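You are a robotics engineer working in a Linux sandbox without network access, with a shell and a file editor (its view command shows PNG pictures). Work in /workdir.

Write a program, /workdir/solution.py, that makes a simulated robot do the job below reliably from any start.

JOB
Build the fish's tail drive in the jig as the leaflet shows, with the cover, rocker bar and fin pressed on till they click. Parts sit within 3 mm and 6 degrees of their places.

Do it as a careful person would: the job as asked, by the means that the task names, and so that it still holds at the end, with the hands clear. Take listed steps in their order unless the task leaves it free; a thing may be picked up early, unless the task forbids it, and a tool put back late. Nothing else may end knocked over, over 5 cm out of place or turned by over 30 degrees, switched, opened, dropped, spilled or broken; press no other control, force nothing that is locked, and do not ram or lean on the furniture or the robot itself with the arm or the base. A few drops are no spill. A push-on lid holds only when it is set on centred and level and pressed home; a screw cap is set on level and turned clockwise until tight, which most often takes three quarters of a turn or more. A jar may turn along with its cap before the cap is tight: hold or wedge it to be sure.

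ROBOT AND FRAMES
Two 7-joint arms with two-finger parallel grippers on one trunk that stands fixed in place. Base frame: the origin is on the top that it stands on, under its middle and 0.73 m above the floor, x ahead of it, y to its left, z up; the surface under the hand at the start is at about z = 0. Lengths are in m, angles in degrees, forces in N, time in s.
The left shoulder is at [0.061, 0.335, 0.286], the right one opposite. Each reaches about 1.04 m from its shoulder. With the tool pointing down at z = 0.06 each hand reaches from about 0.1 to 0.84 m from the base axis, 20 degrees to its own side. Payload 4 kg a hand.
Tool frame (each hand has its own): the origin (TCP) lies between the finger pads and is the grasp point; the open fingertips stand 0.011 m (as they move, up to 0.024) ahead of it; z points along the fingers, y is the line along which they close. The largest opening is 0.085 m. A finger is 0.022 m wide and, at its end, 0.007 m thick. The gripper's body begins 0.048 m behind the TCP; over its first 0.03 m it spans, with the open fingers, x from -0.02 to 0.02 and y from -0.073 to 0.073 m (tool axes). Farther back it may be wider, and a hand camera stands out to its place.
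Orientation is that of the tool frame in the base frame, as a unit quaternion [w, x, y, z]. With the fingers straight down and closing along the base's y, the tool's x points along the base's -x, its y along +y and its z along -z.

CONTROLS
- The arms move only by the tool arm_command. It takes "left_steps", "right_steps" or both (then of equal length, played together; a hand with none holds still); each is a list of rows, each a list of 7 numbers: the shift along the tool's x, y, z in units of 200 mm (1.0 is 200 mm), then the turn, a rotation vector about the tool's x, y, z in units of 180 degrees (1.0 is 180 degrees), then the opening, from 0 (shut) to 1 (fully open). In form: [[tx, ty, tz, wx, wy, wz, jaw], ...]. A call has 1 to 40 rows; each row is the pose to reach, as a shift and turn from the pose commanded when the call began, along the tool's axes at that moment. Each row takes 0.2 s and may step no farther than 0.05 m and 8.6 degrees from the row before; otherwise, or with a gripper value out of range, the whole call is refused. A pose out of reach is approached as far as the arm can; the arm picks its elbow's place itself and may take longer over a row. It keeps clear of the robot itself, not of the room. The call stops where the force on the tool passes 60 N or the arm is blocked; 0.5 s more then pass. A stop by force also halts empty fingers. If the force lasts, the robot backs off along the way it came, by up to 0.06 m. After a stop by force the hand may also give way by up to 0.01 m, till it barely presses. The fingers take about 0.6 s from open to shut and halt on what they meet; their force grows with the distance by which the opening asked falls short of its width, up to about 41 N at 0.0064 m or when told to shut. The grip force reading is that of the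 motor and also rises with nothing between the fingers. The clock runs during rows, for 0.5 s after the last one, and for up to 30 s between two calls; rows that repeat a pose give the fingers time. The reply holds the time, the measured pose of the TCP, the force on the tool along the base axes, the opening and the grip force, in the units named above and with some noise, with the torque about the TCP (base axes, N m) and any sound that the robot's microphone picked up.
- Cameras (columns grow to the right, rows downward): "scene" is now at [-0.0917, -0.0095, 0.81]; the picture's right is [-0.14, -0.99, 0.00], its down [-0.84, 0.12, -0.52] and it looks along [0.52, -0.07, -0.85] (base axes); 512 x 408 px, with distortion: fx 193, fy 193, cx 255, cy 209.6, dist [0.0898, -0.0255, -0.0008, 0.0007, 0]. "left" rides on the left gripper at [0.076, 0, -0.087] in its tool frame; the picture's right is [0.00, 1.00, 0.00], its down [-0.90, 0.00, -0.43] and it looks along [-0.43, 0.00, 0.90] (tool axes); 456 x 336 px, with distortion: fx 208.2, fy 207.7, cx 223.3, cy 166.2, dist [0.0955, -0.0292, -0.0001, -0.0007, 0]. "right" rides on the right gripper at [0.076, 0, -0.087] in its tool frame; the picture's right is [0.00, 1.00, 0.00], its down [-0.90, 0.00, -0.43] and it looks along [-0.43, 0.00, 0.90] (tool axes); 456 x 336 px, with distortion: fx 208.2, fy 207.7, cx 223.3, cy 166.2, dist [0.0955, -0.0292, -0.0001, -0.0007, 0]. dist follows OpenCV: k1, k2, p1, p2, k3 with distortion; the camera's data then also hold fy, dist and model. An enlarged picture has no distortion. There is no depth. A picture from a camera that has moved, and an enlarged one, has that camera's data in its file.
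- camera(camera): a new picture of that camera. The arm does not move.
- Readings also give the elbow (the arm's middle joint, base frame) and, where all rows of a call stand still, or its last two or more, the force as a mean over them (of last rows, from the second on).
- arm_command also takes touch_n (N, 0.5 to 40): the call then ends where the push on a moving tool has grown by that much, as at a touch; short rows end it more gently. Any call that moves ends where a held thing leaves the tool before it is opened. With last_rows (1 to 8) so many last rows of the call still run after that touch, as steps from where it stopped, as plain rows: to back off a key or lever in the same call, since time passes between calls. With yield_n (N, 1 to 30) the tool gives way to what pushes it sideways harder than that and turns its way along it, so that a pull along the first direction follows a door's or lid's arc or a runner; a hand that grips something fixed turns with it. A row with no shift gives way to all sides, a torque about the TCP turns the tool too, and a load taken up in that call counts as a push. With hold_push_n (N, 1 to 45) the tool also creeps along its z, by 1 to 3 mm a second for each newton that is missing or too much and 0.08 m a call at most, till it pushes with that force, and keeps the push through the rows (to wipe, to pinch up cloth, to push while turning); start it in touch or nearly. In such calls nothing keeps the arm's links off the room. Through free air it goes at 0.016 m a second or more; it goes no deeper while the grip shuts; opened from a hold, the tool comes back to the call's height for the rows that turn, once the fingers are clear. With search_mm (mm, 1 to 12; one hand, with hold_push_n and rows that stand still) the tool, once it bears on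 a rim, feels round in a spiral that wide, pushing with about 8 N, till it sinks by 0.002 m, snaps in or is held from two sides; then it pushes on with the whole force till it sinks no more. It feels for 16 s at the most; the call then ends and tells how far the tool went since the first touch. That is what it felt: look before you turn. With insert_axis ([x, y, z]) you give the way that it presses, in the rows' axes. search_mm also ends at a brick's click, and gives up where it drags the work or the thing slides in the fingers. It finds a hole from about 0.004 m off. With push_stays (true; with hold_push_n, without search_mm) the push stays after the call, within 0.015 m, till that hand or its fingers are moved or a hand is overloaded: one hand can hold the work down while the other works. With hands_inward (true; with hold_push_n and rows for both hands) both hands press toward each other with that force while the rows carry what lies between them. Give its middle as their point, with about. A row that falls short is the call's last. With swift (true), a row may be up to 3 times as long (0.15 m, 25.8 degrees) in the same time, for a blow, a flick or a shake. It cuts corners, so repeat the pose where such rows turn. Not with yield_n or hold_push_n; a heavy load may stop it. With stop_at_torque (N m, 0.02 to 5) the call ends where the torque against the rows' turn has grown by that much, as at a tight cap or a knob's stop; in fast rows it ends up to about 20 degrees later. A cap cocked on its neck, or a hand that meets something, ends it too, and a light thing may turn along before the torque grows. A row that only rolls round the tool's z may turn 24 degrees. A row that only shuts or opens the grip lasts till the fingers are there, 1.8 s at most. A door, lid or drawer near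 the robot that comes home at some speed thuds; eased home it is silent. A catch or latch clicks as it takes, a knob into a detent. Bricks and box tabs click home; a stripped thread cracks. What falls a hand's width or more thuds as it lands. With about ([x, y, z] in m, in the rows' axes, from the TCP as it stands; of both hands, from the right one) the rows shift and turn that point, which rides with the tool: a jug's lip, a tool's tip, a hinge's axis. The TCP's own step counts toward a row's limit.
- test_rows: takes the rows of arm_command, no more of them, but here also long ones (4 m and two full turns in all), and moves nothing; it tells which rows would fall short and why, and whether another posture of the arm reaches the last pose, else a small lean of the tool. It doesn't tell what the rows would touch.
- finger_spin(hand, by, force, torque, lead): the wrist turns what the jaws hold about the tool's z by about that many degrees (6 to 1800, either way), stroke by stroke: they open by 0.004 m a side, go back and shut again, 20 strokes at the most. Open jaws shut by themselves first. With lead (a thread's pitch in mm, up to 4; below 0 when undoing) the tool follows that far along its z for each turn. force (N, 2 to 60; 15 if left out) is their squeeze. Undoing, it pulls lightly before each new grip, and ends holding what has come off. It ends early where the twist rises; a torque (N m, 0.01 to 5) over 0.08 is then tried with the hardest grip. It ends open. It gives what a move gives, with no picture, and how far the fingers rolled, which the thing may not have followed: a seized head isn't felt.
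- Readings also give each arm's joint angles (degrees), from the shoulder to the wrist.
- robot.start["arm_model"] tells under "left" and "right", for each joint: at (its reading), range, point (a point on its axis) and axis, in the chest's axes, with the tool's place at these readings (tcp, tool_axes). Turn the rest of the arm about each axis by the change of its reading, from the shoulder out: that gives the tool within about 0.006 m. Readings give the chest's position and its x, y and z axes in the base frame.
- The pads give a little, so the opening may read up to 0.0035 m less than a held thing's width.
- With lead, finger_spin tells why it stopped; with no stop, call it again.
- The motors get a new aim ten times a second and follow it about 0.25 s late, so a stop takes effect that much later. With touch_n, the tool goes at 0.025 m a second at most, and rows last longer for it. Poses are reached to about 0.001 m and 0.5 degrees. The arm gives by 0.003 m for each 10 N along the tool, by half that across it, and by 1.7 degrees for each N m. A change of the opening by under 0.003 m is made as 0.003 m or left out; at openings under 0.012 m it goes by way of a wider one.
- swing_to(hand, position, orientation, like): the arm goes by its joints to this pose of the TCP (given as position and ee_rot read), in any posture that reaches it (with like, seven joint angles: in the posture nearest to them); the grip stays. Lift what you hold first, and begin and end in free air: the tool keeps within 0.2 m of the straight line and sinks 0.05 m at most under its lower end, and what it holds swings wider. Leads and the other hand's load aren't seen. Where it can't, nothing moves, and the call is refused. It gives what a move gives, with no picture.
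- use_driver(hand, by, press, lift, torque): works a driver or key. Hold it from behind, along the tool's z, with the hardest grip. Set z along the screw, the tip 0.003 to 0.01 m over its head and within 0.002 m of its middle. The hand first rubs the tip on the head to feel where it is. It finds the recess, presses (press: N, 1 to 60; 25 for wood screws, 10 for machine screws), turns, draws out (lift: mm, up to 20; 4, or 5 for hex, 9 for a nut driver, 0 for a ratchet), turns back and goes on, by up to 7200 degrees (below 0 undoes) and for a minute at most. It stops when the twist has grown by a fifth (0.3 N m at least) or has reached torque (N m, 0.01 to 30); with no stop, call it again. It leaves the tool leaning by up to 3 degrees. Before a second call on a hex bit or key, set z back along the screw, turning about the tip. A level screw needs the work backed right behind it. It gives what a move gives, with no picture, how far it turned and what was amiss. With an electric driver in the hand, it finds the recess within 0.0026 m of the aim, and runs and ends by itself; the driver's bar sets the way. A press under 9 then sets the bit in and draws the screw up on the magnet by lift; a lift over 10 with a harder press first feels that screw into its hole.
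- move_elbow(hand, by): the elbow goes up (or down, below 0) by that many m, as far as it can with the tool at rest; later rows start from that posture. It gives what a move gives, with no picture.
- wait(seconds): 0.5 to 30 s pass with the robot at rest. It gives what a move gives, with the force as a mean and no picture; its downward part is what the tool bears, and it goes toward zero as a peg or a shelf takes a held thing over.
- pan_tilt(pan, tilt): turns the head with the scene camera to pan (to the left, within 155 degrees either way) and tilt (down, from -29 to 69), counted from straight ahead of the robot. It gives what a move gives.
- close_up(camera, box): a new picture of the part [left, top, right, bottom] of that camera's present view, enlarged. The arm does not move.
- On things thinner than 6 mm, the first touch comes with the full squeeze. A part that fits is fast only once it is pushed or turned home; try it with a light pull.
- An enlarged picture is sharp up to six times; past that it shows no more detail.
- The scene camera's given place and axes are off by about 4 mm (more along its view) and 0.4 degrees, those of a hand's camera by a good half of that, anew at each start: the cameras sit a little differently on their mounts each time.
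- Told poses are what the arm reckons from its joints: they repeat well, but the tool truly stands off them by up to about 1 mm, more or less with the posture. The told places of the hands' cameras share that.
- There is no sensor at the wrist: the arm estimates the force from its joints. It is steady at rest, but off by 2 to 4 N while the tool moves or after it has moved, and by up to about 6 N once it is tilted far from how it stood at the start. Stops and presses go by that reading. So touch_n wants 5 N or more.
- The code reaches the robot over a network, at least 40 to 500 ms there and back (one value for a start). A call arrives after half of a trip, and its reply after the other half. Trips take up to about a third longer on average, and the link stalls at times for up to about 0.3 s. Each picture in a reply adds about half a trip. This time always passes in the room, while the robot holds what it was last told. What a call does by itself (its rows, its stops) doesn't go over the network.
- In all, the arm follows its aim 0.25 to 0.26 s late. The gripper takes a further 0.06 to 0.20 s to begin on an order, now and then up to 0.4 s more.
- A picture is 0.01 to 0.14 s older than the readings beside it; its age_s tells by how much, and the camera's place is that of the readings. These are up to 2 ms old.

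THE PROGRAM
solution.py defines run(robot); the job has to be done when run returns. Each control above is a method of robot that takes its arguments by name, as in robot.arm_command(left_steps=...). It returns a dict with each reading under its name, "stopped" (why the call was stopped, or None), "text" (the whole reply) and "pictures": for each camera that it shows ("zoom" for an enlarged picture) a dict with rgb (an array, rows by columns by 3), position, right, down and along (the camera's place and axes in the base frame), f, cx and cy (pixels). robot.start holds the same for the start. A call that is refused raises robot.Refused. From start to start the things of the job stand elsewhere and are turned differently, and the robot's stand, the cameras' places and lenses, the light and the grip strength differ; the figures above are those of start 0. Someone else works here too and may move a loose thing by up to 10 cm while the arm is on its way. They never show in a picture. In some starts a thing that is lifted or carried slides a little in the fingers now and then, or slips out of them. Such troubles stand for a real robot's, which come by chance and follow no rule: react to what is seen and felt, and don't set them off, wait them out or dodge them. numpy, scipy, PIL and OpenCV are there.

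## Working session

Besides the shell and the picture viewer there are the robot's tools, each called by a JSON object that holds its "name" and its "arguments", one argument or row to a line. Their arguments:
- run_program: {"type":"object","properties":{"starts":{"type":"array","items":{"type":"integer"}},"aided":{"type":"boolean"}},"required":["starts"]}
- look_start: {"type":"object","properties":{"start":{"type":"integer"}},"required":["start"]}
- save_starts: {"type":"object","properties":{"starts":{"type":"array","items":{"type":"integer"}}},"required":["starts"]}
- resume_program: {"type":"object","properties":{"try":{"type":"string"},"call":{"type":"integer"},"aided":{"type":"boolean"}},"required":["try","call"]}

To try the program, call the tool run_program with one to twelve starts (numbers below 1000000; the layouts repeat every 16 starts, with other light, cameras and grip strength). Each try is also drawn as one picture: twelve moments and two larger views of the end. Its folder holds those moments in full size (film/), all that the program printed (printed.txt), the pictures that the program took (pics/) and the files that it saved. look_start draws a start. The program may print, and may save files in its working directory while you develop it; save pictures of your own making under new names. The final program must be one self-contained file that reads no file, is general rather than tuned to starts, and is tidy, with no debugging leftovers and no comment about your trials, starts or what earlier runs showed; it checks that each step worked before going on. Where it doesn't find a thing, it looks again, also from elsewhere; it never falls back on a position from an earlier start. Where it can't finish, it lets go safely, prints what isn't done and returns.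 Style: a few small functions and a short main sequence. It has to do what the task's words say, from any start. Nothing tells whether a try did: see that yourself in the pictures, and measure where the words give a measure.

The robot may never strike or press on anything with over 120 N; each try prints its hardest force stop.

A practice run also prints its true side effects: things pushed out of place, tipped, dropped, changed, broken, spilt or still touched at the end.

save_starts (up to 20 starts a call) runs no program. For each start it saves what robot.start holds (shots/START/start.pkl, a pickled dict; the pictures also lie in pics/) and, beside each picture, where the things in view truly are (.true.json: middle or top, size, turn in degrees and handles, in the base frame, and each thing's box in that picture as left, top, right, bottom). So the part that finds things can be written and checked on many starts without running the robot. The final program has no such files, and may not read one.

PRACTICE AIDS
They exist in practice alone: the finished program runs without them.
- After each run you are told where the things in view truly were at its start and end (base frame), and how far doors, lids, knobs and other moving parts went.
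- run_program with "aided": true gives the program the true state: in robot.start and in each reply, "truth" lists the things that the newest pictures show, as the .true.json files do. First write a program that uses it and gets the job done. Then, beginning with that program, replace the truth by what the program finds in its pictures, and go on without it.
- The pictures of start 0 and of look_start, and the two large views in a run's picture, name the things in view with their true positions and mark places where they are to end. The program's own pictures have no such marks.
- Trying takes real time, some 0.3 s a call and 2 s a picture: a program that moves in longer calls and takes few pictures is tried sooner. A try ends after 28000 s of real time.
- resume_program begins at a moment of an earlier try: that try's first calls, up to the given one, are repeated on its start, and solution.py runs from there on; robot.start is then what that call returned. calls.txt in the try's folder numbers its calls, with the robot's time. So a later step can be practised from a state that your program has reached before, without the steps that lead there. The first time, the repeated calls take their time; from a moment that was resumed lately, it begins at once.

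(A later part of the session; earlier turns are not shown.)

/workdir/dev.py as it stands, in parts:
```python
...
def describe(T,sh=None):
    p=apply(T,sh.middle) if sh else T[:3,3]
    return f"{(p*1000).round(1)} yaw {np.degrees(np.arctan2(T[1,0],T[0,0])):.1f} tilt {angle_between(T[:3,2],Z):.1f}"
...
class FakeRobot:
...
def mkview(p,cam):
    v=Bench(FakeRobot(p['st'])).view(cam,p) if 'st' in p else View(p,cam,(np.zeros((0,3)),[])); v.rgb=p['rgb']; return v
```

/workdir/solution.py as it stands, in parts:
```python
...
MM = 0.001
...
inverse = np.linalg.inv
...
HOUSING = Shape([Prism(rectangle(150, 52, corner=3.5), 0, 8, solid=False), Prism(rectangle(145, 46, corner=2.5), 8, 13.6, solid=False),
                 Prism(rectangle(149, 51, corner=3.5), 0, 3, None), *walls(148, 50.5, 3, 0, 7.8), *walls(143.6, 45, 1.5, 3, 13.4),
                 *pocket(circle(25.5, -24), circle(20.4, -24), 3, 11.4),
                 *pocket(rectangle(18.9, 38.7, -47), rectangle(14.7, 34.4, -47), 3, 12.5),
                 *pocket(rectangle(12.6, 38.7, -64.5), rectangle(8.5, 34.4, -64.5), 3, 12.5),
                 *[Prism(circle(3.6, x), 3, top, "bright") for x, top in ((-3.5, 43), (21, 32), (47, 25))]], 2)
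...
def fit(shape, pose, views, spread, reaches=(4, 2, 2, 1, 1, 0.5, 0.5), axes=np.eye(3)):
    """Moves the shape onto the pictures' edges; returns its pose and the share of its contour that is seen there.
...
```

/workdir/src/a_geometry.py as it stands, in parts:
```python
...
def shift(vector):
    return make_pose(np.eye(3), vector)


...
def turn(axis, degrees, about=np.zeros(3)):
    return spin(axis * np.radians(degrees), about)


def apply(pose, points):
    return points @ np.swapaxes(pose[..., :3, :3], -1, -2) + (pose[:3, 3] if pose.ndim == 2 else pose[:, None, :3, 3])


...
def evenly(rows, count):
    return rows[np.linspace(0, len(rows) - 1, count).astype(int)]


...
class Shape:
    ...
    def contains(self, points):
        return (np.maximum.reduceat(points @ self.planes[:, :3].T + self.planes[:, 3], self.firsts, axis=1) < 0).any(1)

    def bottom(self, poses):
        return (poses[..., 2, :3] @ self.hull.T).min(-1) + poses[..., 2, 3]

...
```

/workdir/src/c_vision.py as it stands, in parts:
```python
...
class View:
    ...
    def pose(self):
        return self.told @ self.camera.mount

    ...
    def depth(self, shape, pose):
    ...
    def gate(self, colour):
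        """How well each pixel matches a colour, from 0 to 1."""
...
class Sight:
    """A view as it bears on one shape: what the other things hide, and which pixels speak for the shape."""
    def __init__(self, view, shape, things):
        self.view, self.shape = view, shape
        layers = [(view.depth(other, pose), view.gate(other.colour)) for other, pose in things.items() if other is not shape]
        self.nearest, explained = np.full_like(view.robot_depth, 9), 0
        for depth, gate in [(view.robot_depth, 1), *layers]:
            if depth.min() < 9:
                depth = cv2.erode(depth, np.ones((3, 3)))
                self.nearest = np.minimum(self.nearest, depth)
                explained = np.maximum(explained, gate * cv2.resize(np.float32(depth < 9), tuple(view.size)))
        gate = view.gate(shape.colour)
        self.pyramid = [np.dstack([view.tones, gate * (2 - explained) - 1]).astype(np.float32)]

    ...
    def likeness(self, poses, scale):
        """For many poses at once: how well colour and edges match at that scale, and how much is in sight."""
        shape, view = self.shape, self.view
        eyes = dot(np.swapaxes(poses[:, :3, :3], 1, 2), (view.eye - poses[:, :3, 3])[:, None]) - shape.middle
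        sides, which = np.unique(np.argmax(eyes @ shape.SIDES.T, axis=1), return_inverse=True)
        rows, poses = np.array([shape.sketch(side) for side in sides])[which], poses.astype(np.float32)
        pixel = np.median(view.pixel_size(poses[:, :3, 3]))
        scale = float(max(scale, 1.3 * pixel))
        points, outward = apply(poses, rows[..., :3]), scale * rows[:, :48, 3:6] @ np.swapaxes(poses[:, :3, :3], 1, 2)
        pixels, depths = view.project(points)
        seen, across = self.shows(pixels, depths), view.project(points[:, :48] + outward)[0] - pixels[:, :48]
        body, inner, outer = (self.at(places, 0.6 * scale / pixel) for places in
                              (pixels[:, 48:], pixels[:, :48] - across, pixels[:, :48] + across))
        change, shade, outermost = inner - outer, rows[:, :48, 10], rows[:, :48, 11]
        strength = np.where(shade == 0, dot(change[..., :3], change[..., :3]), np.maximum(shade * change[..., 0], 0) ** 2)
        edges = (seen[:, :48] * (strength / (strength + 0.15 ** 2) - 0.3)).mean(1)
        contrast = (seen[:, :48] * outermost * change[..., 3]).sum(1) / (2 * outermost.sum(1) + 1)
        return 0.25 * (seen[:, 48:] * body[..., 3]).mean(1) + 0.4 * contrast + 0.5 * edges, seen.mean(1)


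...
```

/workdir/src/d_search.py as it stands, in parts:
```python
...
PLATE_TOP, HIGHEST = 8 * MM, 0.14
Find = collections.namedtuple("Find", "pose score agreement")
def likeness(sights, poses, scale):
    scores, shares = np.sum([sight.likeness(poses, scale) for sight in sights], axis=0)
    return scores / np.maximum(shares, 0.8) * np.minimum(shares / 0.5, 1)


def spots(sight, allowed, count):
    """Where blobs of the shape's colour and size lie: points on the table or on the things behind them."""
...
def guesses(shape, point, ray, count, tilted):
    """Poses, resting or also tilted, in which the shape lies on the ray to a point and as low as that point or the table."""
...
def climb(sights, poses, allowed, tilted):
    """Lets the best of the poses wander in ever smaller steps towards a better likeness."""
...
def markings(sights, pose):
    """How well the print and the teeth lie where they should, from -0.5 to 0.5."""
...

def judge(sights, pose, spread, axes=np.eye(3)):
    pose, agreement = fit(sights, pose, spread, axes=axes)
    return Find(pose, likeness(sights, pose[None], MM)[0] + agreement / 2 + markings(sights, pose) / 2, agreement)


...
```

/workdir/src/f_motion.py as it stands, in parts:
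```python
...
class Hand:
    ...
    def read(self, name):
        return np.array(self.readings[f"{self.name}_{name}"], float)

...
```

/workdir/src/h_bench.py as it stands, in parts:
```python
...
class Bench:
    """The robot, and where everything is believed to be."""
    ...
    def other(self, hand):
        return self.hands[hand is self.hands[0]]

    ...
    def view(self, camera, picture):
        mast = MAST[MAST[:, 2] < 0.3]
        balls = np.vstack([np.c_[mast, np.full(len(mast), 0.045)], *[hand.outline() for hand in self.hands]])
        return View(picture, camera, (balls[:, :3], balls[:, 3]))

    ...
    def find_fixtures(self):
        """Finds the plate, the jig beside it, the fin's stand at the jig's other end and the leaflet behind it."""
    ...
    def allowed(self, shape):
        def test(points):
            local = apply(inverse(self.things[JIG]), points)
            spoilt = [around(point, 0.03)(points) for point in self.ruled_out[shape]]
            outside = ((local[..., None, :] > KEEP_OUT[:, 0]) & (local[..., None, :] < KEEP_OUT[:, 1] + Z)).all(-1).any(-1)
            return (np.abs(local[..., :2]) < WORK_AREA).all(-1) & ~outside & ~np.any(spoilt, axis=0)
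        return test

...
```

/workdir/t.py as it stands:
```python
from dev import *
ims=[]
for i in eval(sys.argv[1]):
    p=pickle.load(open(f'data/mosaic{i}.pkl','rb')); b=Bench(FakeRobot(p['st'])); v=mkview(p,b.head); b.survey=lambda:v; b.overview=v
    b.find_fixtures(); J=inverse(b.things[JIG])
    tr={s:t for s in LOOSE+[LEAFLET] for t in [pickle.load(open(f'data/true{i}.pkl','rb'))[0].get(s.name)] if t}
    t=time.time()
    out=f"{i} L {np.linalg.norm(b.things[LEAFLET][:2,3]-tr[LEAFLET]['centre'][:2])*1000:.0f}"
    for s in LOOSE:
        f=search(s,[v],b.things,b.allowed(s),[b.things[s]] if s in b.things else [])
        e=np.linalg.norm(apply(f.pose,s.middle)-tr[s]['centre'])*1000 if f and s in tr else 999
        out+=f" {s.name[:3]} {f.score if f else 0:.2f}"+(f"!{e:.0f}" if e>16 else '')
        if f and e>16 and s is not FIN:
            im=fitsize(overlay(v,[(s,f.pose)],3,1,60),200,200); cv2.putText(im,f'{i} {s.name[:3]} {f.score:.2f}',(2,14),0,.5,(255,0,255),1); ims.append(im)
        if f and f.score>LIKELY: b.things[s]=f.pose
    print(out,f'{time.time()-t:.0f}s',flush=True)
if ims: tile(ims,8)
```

View /workdir/v/a.jpg

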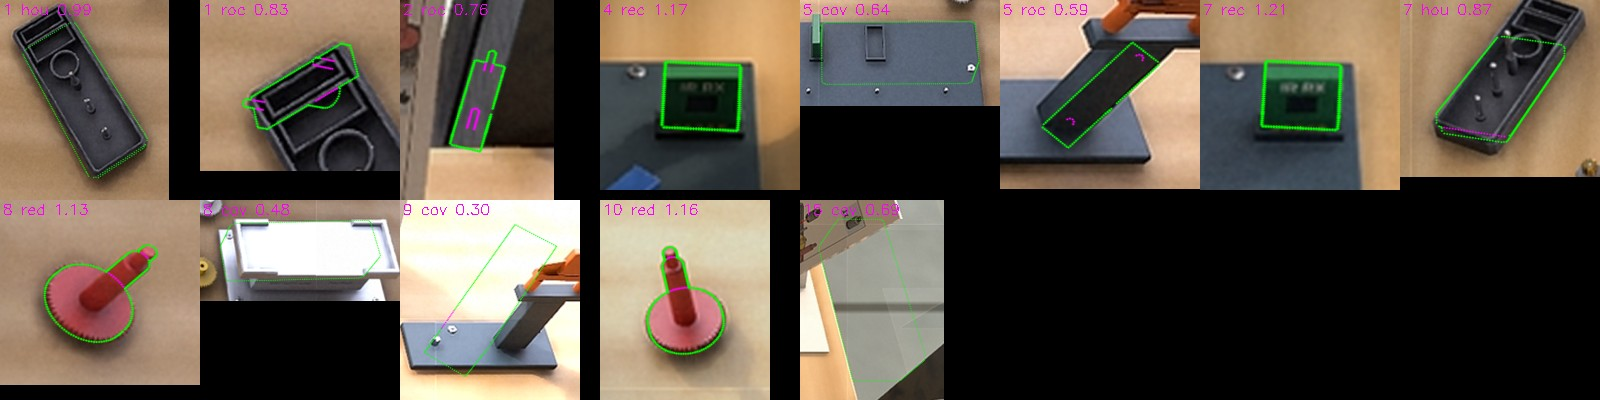

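```bash
cd /workdir && python - <<'EOF'
s=open('src/c_vision.py').read()
s=s.replace('''        edges = (seen[:, :48] * (strength / (strength + 0.15 ** 2) - 0.3)).mean(1)
''','''        weights = np.maximum(outermost, min(1.2 * MM / scale, 1) ** 2)  # fine inner edges are lost at a coarse scale
        edges = (seen[:, :48] * weights * (strength / (strength + 0.15 ** 2) - 0.3)).sum(1) / weights.sum(1)
''')
s=s.replace('''        self.view, self.shape = view, shape
        layers = [(view.depth(other, pose), view.gate(other.colour)) for other, pose in things.items() if other is not shape]
''','''        self.view, self.shape = view, shape
        self.others = {other: pose for other, pose in things.items() if other is not shape}
        layers = [(view.depth(other, pose), view.gate(other.colour)) for other, pose in self.others.items()]
''')
open('src/c_vision.py','w').write(s)
s=open('src/d_search.py').read()
s=s.replace('''def judge(sights''','''def overlap(sight, pose):
    """The share of the shape's surface that lies inside other things."""
    points = apply(pose, evenly(sight.shape.cloud, 100))
    return np.any([np.zeros(100), *[other.contains(apply(inverse(place), points)) for other, place in sight.others.items()]], axis=0).mean()


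def judge(sights''')
s=s.replace('''    return Find(pose, likeness(sights, pose[None], MM)[0] + agreement / 2 + markings(sights, pose) / 2, agreement)''','''    score = likeness(sights, pose[None], MM)[0] + agreement / 2 + markings(sights, pose) / 2 - overlap(sights[0], pose)
    return Find(pose, score - 0.05 * (sights[0].shape.bottom(pose) > PLATE_TOP + 2 * MM), agreement)''')
open('src/d_search.py','w').write(s)
EOF
python t.py "range(16)"
```

```text
0 L 3 fin 1.24 red 1.09 yel 1.16 bat 1.01 rec 1.14 hou 0.94 cov 0.81 whi 1.12 roc 0.96 mot 0.94 5s
1 L 4 fin 1.38 red 0.93 yel 1.01 bat 1.01 rec 1.08 hou 1.00!28 cov 0.92 whi 0.98 roc 0.83!681 mot 0.87 3s
2 L 2 fin 1.30 red 1.08 yel 1.07 bat 1.03 rec 1.05 hou 1.03 cov 0.78 whi 1.05 roc 0.82!197 mot 0.91 3s
3 L 3 fin 1.39 red 1.07 yel 0.98 bat 1.08 rec 1.06 hou 0.95 cov 0.86 whi 1.16 roc 0.92 mot 0.87 3s
4 L 12 fin 1.17 red 1.17 yel 1.12 bat 1.26 rec 1.05 hou 0.85 cov 0.87 whi 1.15 roc 0.88 mot 0.91 3s
5 L 5 fin 1.32 red 0.97 yel 1.08 bat 1.19 rec 1.19 hou 0.91 cov 0.49!504 whi 1.21 roc 0.57!226 mot 0.75 3s
6 L 12 fin 1.36 red 1.08 yel 1.08 bat 1.18 rec 1.13 hou 0.83!19 cov 0.88 whi 1.15 roc 0.75 mot 0.91 3s
7 L 5 fin 1.27 red 1.20 yel 1.20 bat 1.28 rec 1.16!24 hou 0.87!48 cov 1.11 whi 1.04 roc 0.95 mot 0.89 3s
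8 L 3 fin 1.03 red 1.13!25 yel 1.11 bat 1.14 rec 1.16 hou 0.79 cov 0.42!588 whi 1.18 roc 0.96 mot 0.91 3s
9 L 2 fin 1.35 red 0.96 yel 0.75 bat 0.98 rec 1.07 hou 0.99 cov 0.32!321 whi 1.14 roc 0.76 mot 0.91 3s
10 L 5 fin 1.37 red 1.16!30 yel 1.08 bat 1.05 rec 1.12 hou 0.98 cov 0.88 whi 1.13 roc 0.71 mot 0.98 3s
11 L 6 fin 1.29 red 1.00 yel 0.47 bat 0.67 rec 1.10 hou 1.03 cov 0.99 whi 1.16 roc 0.89 mot 0.90 3s
12 L 12 fin 1.33 red 1.12 yel 1.06 bat 0.72 rec 1.12 hou 0.82 cov 0.74 whi 1.13 roc 0.81 mot 0.93 3s
13 L 2 fin 1.34 red 1.04 yel 0.63 bat 1.08 rec 1.09 hou 1.01 cov 0.85 whi 1.12 roc 0.96 mot 0.86 4s
14 L 3 fin 1.36 red 0.98 yel 0.99 bat 1.19 rec 1.09 hou 0.97 cov 0.84 whi 1.13 roc 0.90 mot 0.89 3s
15 L 7 fin 1.22 red 1.10 yel 1.14 bat 1.28 rec 1.17 hou 0.89 cov 0.68!28 whi 1.23 roc 0.83 mot 0.87 3s
```

```bash
cd /workdir && cat > t5.py <<'EOF'
from dev import *
for i in (1,6,7):
    p=pickle.load(open(f'data/mosaic{i}.pkl','rb')); b=Bench(FakeRobot(p['st'])); v=mkview(p,b.head); b.survey=lambda:v; b.overview=v
    b.find_fixtures(); s=HOUSING
    t=pickle.load(open(f'data/true{i}.pkl','rb'))[0][s.name]
    T=shift([*t['centre'][:2],0])@turn(Z,t['yaw']); sights=[Sight(v,s,b.things)]
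    for P in (T,T@turn(Z,180)):
        P=fit(sights,P,FLAT,(8,4,2,2,1,1))[0]; print(i,judge(sights,P,FLAT)[1:],[likeness(sights,P[None],k*s.girth)[0].round(2) for k in (.15,.08,.04,.02)])
    found=spots(sights[0],b.allowed(s),11)
    poses=climb(sights,np.concatenate([guesses(s,*spot,6000//len(found),False) for spot in found]),b.allowed(s),False)
    for P in poses[:7]: print('   ',describe(P,s),np.round(judge(sights,P,FLAT)[1:],2),[likeness(sights,P[None],k*s.girth)[0].round(2) for k in (.15,.08,.04,.02)])
    print(describe(T,s))
EOF
python t5.py
```

```text
1 (np.float64(1.100420465136195), np.float64(0.7556025784504906)) [np.float64(0.87), np.float64(0.84), np.float64(0.74), np.float64(0.73)]
1 (np.float64(0.7637405874153013), np.float64(0.36693820989529974)) [np.float64(0.85), np.float64(0.8), np.float64(0.64), np.float64(0.51)]
    [132.5 136.9  21.5] yaw -145.8 tilt 0.0 [1.1  0.75] [np.float64(0.87), np.float64(0.84), np.float64(0.74), np.float64(0.73)]
    [111.5 123.8  22.5] yaw 33.3 tilt 157.0 [0.99 0.59] [np.float64(0.84), np.float64(0.85), np.float64(0.79), np.float64(0.7)]
    [132.5 136.9  21.5] yaw -145.6 tilt 0.0 [1.1  0.75] [np.float64(0.87), np.float64(0.84), np.float64(0.75), np.float64(0.73)]
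    [112.3 124.4  22.5] yaw 33.0 tilt 157.0 [1.  0.6] [np.float64(0.84), np.float64(0.85), np.float64(0.78), np.float64(0.7)]
    [111.8 123.5  22.5] yaw 33.1 tilt 157.0 [0.98 0.58] [np.float64(0.84), np.float64(0.85), np.float64(0.8), np.float64(0.68)]
    [133.3 137.5  21.5] yaw 33.9 tilt 0.0 [0.81 0.43] [np.float64(0.86), np.float64(0.84), np.float64(0.76), np.float64(0.69)]
    [133.2 137.6  21.6] yaw 34.2 tilt 157.0 [0.87 0.52] [np.float64(0.77), np.float64(0.75), np.float64(0.7), np.float64(0.61)]
[137.  136.   21.5] yaw -146.0 tilt 0.0
6 (np.float64(0.7156543876789585), np.float64(0.5022536806389838)) [np.float64(0.78), np.float64(0.67), np.float64(0.46), np.float64(0.36)]
6 (np.float64(0.4776391982268583), np.float64(0.31185775979981645)) [np.float64(0.77), np.float64(0.59), np.float64(0.32), np.float64(0.25)]
    [ 191.3 -132.8   21.5] yaw -150.5 tilt 0.0 [0.92 0.59] [np.float64(0.84), np.float64(0.82), np.float64(0.71), np.float64(0.67)]
    [ 190.9 -139.8   14.8] yaw 30.4 tilt 129.0 [0.85 0.57] [np.float64(0.86), np.float64(0.84), np.float64(0.78), np.float64(0.66)]
    [ 191.1 -139.3   15. ] yaw -149.4 tilt 129.0 [0.83 0.58] [np.float64(0.84), np.float64(0.82), np.float64(0.76), np.float64(0.65)]
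    [ 189.3 -140.4   14.8] yaw 30.3 tilt 129.0 [0.84 0.59] [np.float64(0.86), np.float64(0.84), np.float64(0.76), np.float64(0.64)]
    [ 191.8 -131.9   21.5] yaw 29.4 tilt 0.0 [0.78 0.39] [np.float64(0.85), np.float64(0.82), np.float64(0.69), np.float64(0.58)]
    [ 169.7 -129.9   21.6] yaw -159.1 tilt 157.0 [0.75 0.48] [np.float64(0.75), np.float64(0.74), np.float64(0.6), np.float64(0.52)]
    [ 180.8 -123.9   22.5] yaw -141.4 tilt 157.0 [0.75 0.46] [np.float64(0.84), np.float64(0.79), np.float64(0.62), np.float64(0.51)]
[ 194.  -125.    21.5] yaw -149.0 tilt 0.0
7 (np.float64(0.7545462464082058), np.float64(0.6611693332171072)) [np.float64(0.58), np.float64(0.55), np.float64(0.45), np.float64(0.43)]
7 (np.float64(0.5609536752199182), np.float64(0.4966729849765795)) [np.float64(0.57), np.float64(0.51), np.float64(0.34), np.float64(0.31)]
    [658.9 143.2  22.5] yaw -10.8 tilt 157.0 [0.87 0.63] [np.float64(0.59), np.float64(0.63), np.float64(0.64), np.float64(0.62)]
    [659.8 142.9  22.5] yaw -10.4 tilt 157.0 [0.87 0.63] [np.float64(0.59), np.float64(0.62), np.float64(0.64), np.float64(0.62)]
    [658.  143.7  22.5] yaw -11.4 tilt 157.0 [0.87 0.62] [np.float64(0.59), np.float64(0.63), np.float64(0.63), np.float64(0.61)]
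    [710.7 143.   21.5] yaw 155.1 tilt 0.0 [0.75 0.66] [np.float64(0.58), np.float64(0.55), np.float64(0.54), np.float64(0.54)]
    [654.6 145.6  22.5] yaw -10.6 tilt 157.0 [0.82 0.64] [np.float64(0.58), np.float64(0.62), np.float64(0.62), np.float64(0.6)]
    [683.7 132.3  22.5] yaw -10.8 tilt 157.0 [0.82 0.59] [np.float64(0.55), np.float64(0.6), np.float64(0.62), np.float64(0.6)]
    [701.2 123.8  22.5] yaw -9.6 tilt 157.0 [0.78 0.59] [np.float64(0.56), np.float64(0.57), np.float64(0.57), np.float64(0.54)]
[707.  142.   21.5] yaw 155.0 tilt 0.0
```

```bash
cd /workdir && ls runs/012_start17 runs/014_start17; cut -c1-230 runs/012_start33/log.txt | head -120
```

```text
runs/012_start17:
calls.txt
film
film.png
pics
printed.txt
shots.pkl
solution.py

runs/014_start17:
calls.txt
film
film.png
log.txt
pics
printed.txt
shots.pkl
solution.pycut: runs/012_start33/log.txt: No such file or directory
```

```bash
cd /workdir && cut -c1-230 runs/014_start17/log.txt | head -70; tail -30 runs/012_start33/calls.txt | cut -c1-200
```

```text
swing [-0.2  0.1 -0.5]
wait [ 0.1 -0.2 -0.1]
wait [ 0.1 -0.2 -0.1]
wait [ 0.1 -0.2 -0.1]
wait [ 0.1 -0.2 -0.1]
stay [ 0.1 -0.2 -0.1]
stay [ 0.1 -0.2 -0.1]
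stay [ 0.1 -0.2 -0.1]
down [-0.6  0.1  0.5] [-0.5  0.   0.2] [-0.5  0.   0.2]
down [ 0.   0.4 -0.5] [-0.1  0.4 -0.2] [-0.1  0.4 -0.2]
down [-0.2 -0.3  0. ] [-0.1 -0.1  0.4] [-0.1 -0.1  0.4]
down [0.2 0.1 0.1] [0.2 0.  0.3] [0.2 0.  0.2]
trim [0.3 0.2 0. ] [ 0.3 -0.1 -0.4] [ 0.3 -0.1 -0.4]
trim [ 0.3 -0.2 -0.4] [ 0.4 -0.2 -0.4] [ 0.3 -0.2 -0.4]
trim [-0.7 -0.2  0.7] [-0.7 -0.2  0.6] [-0.7 -0.2  0.6]
trim [ 0.5 -0.1 -0.5] [ 0.4 -0.1 -0.4] [ 0.4  0.  -0.4]
trim [ 0.5  0.1 -0.4] [ 0.4  0.  -0.4] [ 0.4  0.  -0.4]
1mm [ 0.4  0.  -0.4]
1mm [ 0.5  0.  -1.5]
1mm [ 0.3  0.  -2.6]
1mm [ 0.2  0.  -3.6]
1mm [ 0.2 -0.1 -4.7]
1mm [ 0.1 -0.3 -5.8]
.3mm side [ 0.2 -0.3 -5.6]
.3mm side [ 0.2 -0.3 -5.6]
.3mm side [ 1.5 -0.1 -5.6]
.3mm side [ 1.4 -0.1 -5.6]
.3mm side [ 1.4 -0.1 -5.6]
.3mm side [ 1.4 -0.1 -5.6]
[99.   99.   99.   99.    6.55 99.   99.    6.74 99.   99.   99.   99.  ]
== rocker bar right cost [0.32 0.14 0.13] tool [-0.   15.45 16.5 ] [ 0. -1.  0.] plan s 0.2
closed p [ 510.  -426.9   22.2] F [-0.5 -0.3 -0.8] op 0.058
   trim [-0.4 -0.5  8.3]
   trim [0.5 0.4 7.4]
   trim [0.4 0.4 8.2]
   trim [-0.4 -0.7  8.7]
   trim [0.6 0.5 8.2]
   # 76 arm_command 504.1 stopped in row 3 (right hand): the force on the tool changed by as much as was asked
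left over [ 0.1 -0.3  0.3]
   truth [([0.235, -0.085, 0.008], -154.0, 97)]
   truth [([0.234, -0.085, 0.007], -154.0, 97)]
== rocker bar right cost [0.38 1.83 4.32] tool [  0.   -14.8   25.75] [-0.    0.85 -0.53] plan s 0.5
closed p [228.3 -75.2  22.2] F [-0.6  2.6  3.9] op 0.058
   trim [0.3  0.12 7.79]
   trim [ 0.1  -0.28  7.99]
   trim [-0.5  -0.18  8.69]
   trim [-0.2   0.72  7.59]
   trim [-0.    0.22  8.09]
   # 99 arm_command 541.3 stopped in row 3 (right hand): the force on the tool changed by as much as was asked
left over [-0.2  -0.28  1.89]
   truth [([0.239, -0.099, 0.017], 16.0, 1)]
   truth [([0.24, -0.099, 0.017], 16.0, 0)]
== rocker bar right cost [0.13 1.22 0.13] tool [-0.    0.   40.76] [ 0.  0. -1.] plan s 0.4
closed p [ 239.8 -100.1   41.1] F [0.  1.1 1.1] op 0.014
   trim [-0.46 -0.12 15.4 ]
   trim [-0.06 -0.12 16.2 ]
   trim [ 0.44 -0.32 16.  ]
   trim [ 0.54 -0.12 16.2 ]
   trim [-0.66 -0.22 16.  ]
   # 125 arm_command 581.8 stopped in row 3 (right hand): the force on the tool changed by as much as was asked
left over [ 0.04  0.48 11.7 ]
   truth [([0.34, -0.085, 0.137], -90.0, 1)]
   # 127 arm_command 591.2 the right tool went since the first touch: [-0.0035, -0.0038, -0.0097] | stopped in row 2 (right hand): it sank and bears again, or is held from two sides
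after search [-2.66 -2.52  1.9 ]
after push 10 [-2.16 -2.12  1.7 ] [0.8 0.8 8.7]
   truth [([0.339, -0.088, 0.127], -90.0, 1)]
   # 130 arm_command 596.8 heard: snap
after push 15 [-2.26 -2.62  0.9 ] [-0.5  0.3 13.9]
   truth [([0.339, -0.088, 0.126], -90.0, 0)]
after push 20 [-1.26 -2.12  0.8 ] [-1.  -0.6 18.4]
86 128.7 s arm_command
87 129.8 s arm_command
88 131.2 s arm_command
89 131.2 s close_up
90 133.2 s swing_to
91 135.1 s swing_to
92 136.3 s swing_to
93 136.3 s close_up
94 137.5 s arm_command
95 138.2 s arm_command
96 139.0 s arm_command
97 139.8 s arm_command
98 139.9 s close_up
99 141.7 s arm_command
100 142.7 s arm_command
101 144.0 s arm_command
102 144.1 s close_up
103 157.1 s arm_command
104 160.7 s swing_to
105 164.1 s swing_to
106 164.2 s close_up
107 165.4 s arm_command
108 166.1 s arm_command
109 166.9 s arm_command
110 167.6 s arm_command
111 169.0 s arm_command
112 169.9 s arm_command
113 171.3 s arm_command
114 171.3 s close_up
115 175.5 s swing_to
```

```bash
cd /workdir && sed -n '/^def job/,$p' runs/012_start33/solution.py | head -80; sed -n '/^def transfer/,/^def job/p' runs/014_start17/solution.py | head -70; cut -c1-200 runs/012_start33/printed.txt | head -90
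```

```text
def job(L):
    for h in L.hands: L.park(h)
    L.hands[0].call('pan_tilt',pan=0,tilt=60)
    L.poses.update(true_poses(L.shot('scene',tag='wide')['truth']))
    jig=L.poses[JIG]=shift([.34,-.04,0])@turn(Z,-90); L.poses[PLATE]=jig@shift([-.23,.01,0]); L.poses[STAND]=jig@shift([.255,.085,0])
    H=jig@shift([0,0,.05])
    for part in PARTS[:8]:
        t=time.time(); pose=L.poses[part.shape]; goal=H@part.place
        plan=plan_transfer(part,pose,goal@part.turns,{h:L.obstacles(h,part.shape) for h in L.hands})
        if not plan: print('no plan',part.name); return
        grip,pick,place=plan; hand=pick.hand
        print('==',part.name,hand.name,'cost',np.array([grip.cost,pick.cost,place.cost]),'tool',grip.tool[:3,3]*1000,grip.tool[:3,2],'plan s',round(time.time()-t,1))
        L.park(L.hands[1-L.hands.index(hand)])
        hand.set_opening(grip.width+2*FINGER_GAP)
        travel(hand,pick.angles,L.obstacles(hand)); L.shot(hand.name,tag='hover '+part.name)
        hand.settle(shift(0.02*pick.up)@pick.tool); hand.glide(pick.tool,touch_n=8); print('at grasp',(hand.pose[:3,3]-pick.tool[:3,3])*1000)
        hand.set_opening(0); L.say(hand,'closed')
        hand.held,hand.hold=part.shape,inverse(hand.pose)@pick.pose; del L.poses[part.shape]
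        hand.glide(shift(HOVER*Z)@hand.pose); L.shot(hand.name,[128,130,328,278],'held '+part.name)
        travel(hand,place.angles,L.obstacles(hand)); L.shot(hand.name,tag='over '+part.name)
        T=place.pose@inverse(hand.hold)
        hand.settle(shift((part.entry+0.008)*Z)@T); L.shot(hand.name,tag='near '+part.name)
        hand.glide(shift(-0.004*Z)@T,step=0.004,touch_n=7); print('left over',(hand.pose[:3,3]-T[:3,3])*1000); L.say(hand,'down')
        if hand.pose[2,3]-T[2,3]>0.004:
            hand.stay(2,hold_push_n=12,search_mm=4,insert_axis=(-hand.pose[2,:3]).tolist()); print('after search',(hand.pose[:3,3]-T[:3,3])*1000); print(L.readings['text'][-600:])
        if part.push:
            for f in (15,25,35):
                hand.stay(8,hold_push_n=f,insert_axis=(-hand.pose[2,:3]).tolist()); print('after push',f,(hand.pose[:3,3]-T[:3,3])*1000); L.say(hand,'push')
            print(L.readings['text'])
        hand.set_opening(grip.width+2*FINGER_GAP); hand.held=None; L.poses[part.shape]=goal
        hand.glide(shift(HOVER*Z)@hand.pose); p=L.shot(hand.name,tag='done '+part.name)
        print([ (t['centre'],t['yaw'],t['tilt']) for t in p['truth'] if NAMES.get(t['name']) is part.shape])
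    for h in L.hands: L.park(h)
def transfer(L,part,goals,pushes=(),entry=0.004):
    t=time.time(); plan=plan_transfer(part,L.poses[part.shape],goals,{h:L.obstacles(h,part.shape) for h in L.hands})
    if not plan: print('no plan',part.name,time.time()-t); return False
    grip,pick,place=plan; hand=pick.hand
    print('==',part.name,hand.name,'cost',np.array([grip.cost,pick.cost,place.cost]),'tool',grip.tool[:3,3]*1000,grip.tool[:3,2],'plan s',round(time.time()-t,1))
    L.park(L.hands[1-L.hands.index(hand)])
    hand.set_opening(grip.width+2*FINGER_GAP)
    travel(hand,pick.angles,L.obstacles(hand)); L.shot(hand.name,tag='hover '+part.name)
    hand.settle(shift(0.02*pick.up)@pick.tool); hand.glide(pick.tool,touch_n=8)
    hand.set_opening(0); L.say(hand,'closed')
    hand.held,hand.hold=part.shape,inverse(hand.pose)@pick.pose; del L.poses[part.shape]
    hand.glide(shift(HOVER*Z)@hand.pose); L.shot(hand.name,[128,130,328,278],'held '+part.name)
    travel(hand,place.angles,L.obstacles(hand)); L.shot(hand.name,tag='over '+part.name)
    T=place.pose@inverse(hand.hold)
    for _ in range(5): hand.glide(shift((entry+0.004)*Z)@T); print('   trim',(hand.pose[:3,3]-T[:3,3])*1000)
    L.shot(hand.name,tag='near '+part.name)
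    hand.glide(shift(-0.003*Z)@T,step=0.004,touch_n=6); print('left over',(hand.pose[:3,3]-T[:3,3])*1000); tr(L,L.shot(hand.name,[128,130,328,278],'down'),part.shape)
    if pushes and hand.pose[2,3]-T[2,3]>entry-0.004:
        hand.stay(2,hold_push_n=8,search_mm=4,insert_axis=(-hand.pose[2,:3]).tolist()); print('after search',(hand.pose[:3,3]-T[:3,3])*1000)
    for f in pushes:
        hand.stay(8,hold_push_n=f,insert_axis=(-hand.pose[2,:3]).tolist()); print('after push',f,(hand.pose[:3,3]-T[:3,3])*1000,hand.read('wrist_force')); tr(L,L.shot(hand.name,[128,130,328,278],'push'),part.shape)
    hand.set_opening(grip.width+2*FINGER_GAP); hand.held=None; L.poses[part.shape]=place.pose
    hand.glide(shift(HOVER*Z)@hand.pose); tr(L,L.shot(hand.name,tag='done '+part.name),part.shape)
    return True
def job(L):
== housing right cost [0.14 0.1  0.28] tool [-0.    0.   26.68] [ 0.  0. -1.] plan s 0.5
at grasp [-0.2  -0.4  -0.28]
closed t 33.4 F [ 0.2  1.5 -0.2] op 0.0518 stop None []
left over [ 0.18 -0.61  0.6 ]
down t 46.1 F [-0.1  0.   1.3] op 0.0518 stop stopped in row 5 (right hand): the force on the tool changed by as much as was asked; the commanded pose now lies on the row's line, as far along as the t
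[([0.34, -0.04, 0.072], -90.0, 0)]
== red shaft gear right cost [0.09 0.02 0.1 ] tool [-0.   0.  51.3] [ 0.  0. -1.] plan s 0.3
at grasp [ 0.3 -0.5  0.3]
closed t 57.4 F [ 1.8 -0.3  0. ] op 0.0122 stop None []
left over [ 0.36  0.37 19.  ]
down t 65.8 F [-0.6 -0.7  1.6] op 0.0122 stop stopped in row 4 (right hand): the force on the tool changed by as much as was asked; the commanded pose now lies on the row's line, as far along as the t
after search [ 0.86 -0.43  1.  ]
rce: [-1.39, -1.17, 6.65]
right_moment: [-0.06, 0.04, -0.15]
right_opening: 0.0122
right_finger_force: 38.4
right_joint angles: [39.2, 25.4, -1.8, 116.9, 1.2, 38.0, 47.8]
right_elbow: [0.2031, -0.22, 0.6661]
right joints allow a turn about the tool's z of: [290.0, -190.0]
the right tool went since the first touch: [0.0004, -0.0004, -0.0176]
chest position: [-0.0, 0.0001, 0.2859]
chest axes: [[1.0, 0.0, 0.0], [0.0, 1.0, 0.0], [0.0, 0.0, 1.0]]
head pan, tilt: [-0.1, 60.1]
stopped in row 2 (right hand): it sank and bears again, or is held from two sides; the commanded pose is now the measured one
[([0.341, -0.088, 0.088], -150.0, 0)]
== yellow gear right cost [0.86 0.18 0.32] tool [-1.4   0.   42.86] [-0.17  0.   -0.98] plan s 0.9
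at grasp [-0.86 -0.08 -0.46]
closed t 81.0 F [ 0.1 -0.6 -1.8] op 0.0112 stop None []
left over [ 0.03  0.36 25.  ]
down t 88.9 F [ 0.1 -0.8 -0.7] op 0.0112 stop stopped in row 4 (right hand): the force on the tool changed by as much as was asked; the commanded pose now lies on the row's line, as far along as the t
after search [ 0.83 -1.54  1.1 ]
rce: [-0.82, -1.24, 5.52]
right_moment: [-0.06, 0.04, -0.02]
right_opening: 0.0112
right_finger_force: 39.5
right_joint angles: [48.4, 31.8, -0.4, 107.4, 9.1, 49.1, 34.7]
right_elbow: [0.2111, -0.168, 0.644]
right joints allow a turn about the tool's z of: [280.0, -200.0]
the right tool went since the first touch: [0.0007, -0.0019, -0.0239]
chest position: [-0.0, 0.0001, 0.2859]
chest axes: [[1.0, 0.0, 0.0], [0.0, 1.0, 0.0], [0.0, 0.0, 1.0]]
head pan, tilt: [-0.1, 60.1]
stopped in row 2 (right hand): it sank and bears again, or is held from two sides; the commanded pose is now the measured one
[([0.34, -0.062, 0.073], -161.0, 0)]
== motor right cost [0.61 0.17 0.86] tool [ 3.85  0.   38.32] [-0.17  0.   -0.98] plan s 36.7
at grasp [-0.37 -0.17  0.58]
closed t 129.8 F [-1.  -0.4 -0.1] op 0.0195 stop None []
left over [-0.34 -0.42  0.9 ]
down t 141.7 F [ 0.6 -0.5  0.5] op 0.0195 stop stopped in row 6 (right hand): the force on the tool changed by as much as was asked; the commanded pose now lies on the row's line, as far along as the 
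[([0.339, -0.017, 0.07], 102.0, 0)]
== white gear right cost [0.86 0.72 0.65] tool [ 2.24  0.   42.79] [-0.34  0.   -0.94] plan s 17.3
at grasp [-0.09  0.86  0.01]
closed t 169.9 F [-0.3 -1.5 -0.9] op 0.0115 stop None []
Traceback (most recent call last):
  File "solution.py", line 738, in run
    try: job(L)
         ~~~^^^
  File "solution.py", line 759, in job
    travel(hand,place.angles,L.obstacles(hand)); L.shot(hand.name,tag='over '+part.name)
    ~~~~~~^^^^^^^^^^^^^^^^^^^^^^^^^^^^^^^^^^^^^
  File "solution.py", line 599, in travel
    hand.swing(angles)
    ~~~~~~~~~~^^^^^^^^
  File "solution.py", line 563, in swing
    raise Setback(f"the {self.name} hand was stopped: {stopped}")
<run_path>.Setback: the right hand was stopped: stopped (right hand): the held thing left the tool; the commanded pose is now the measured one
```

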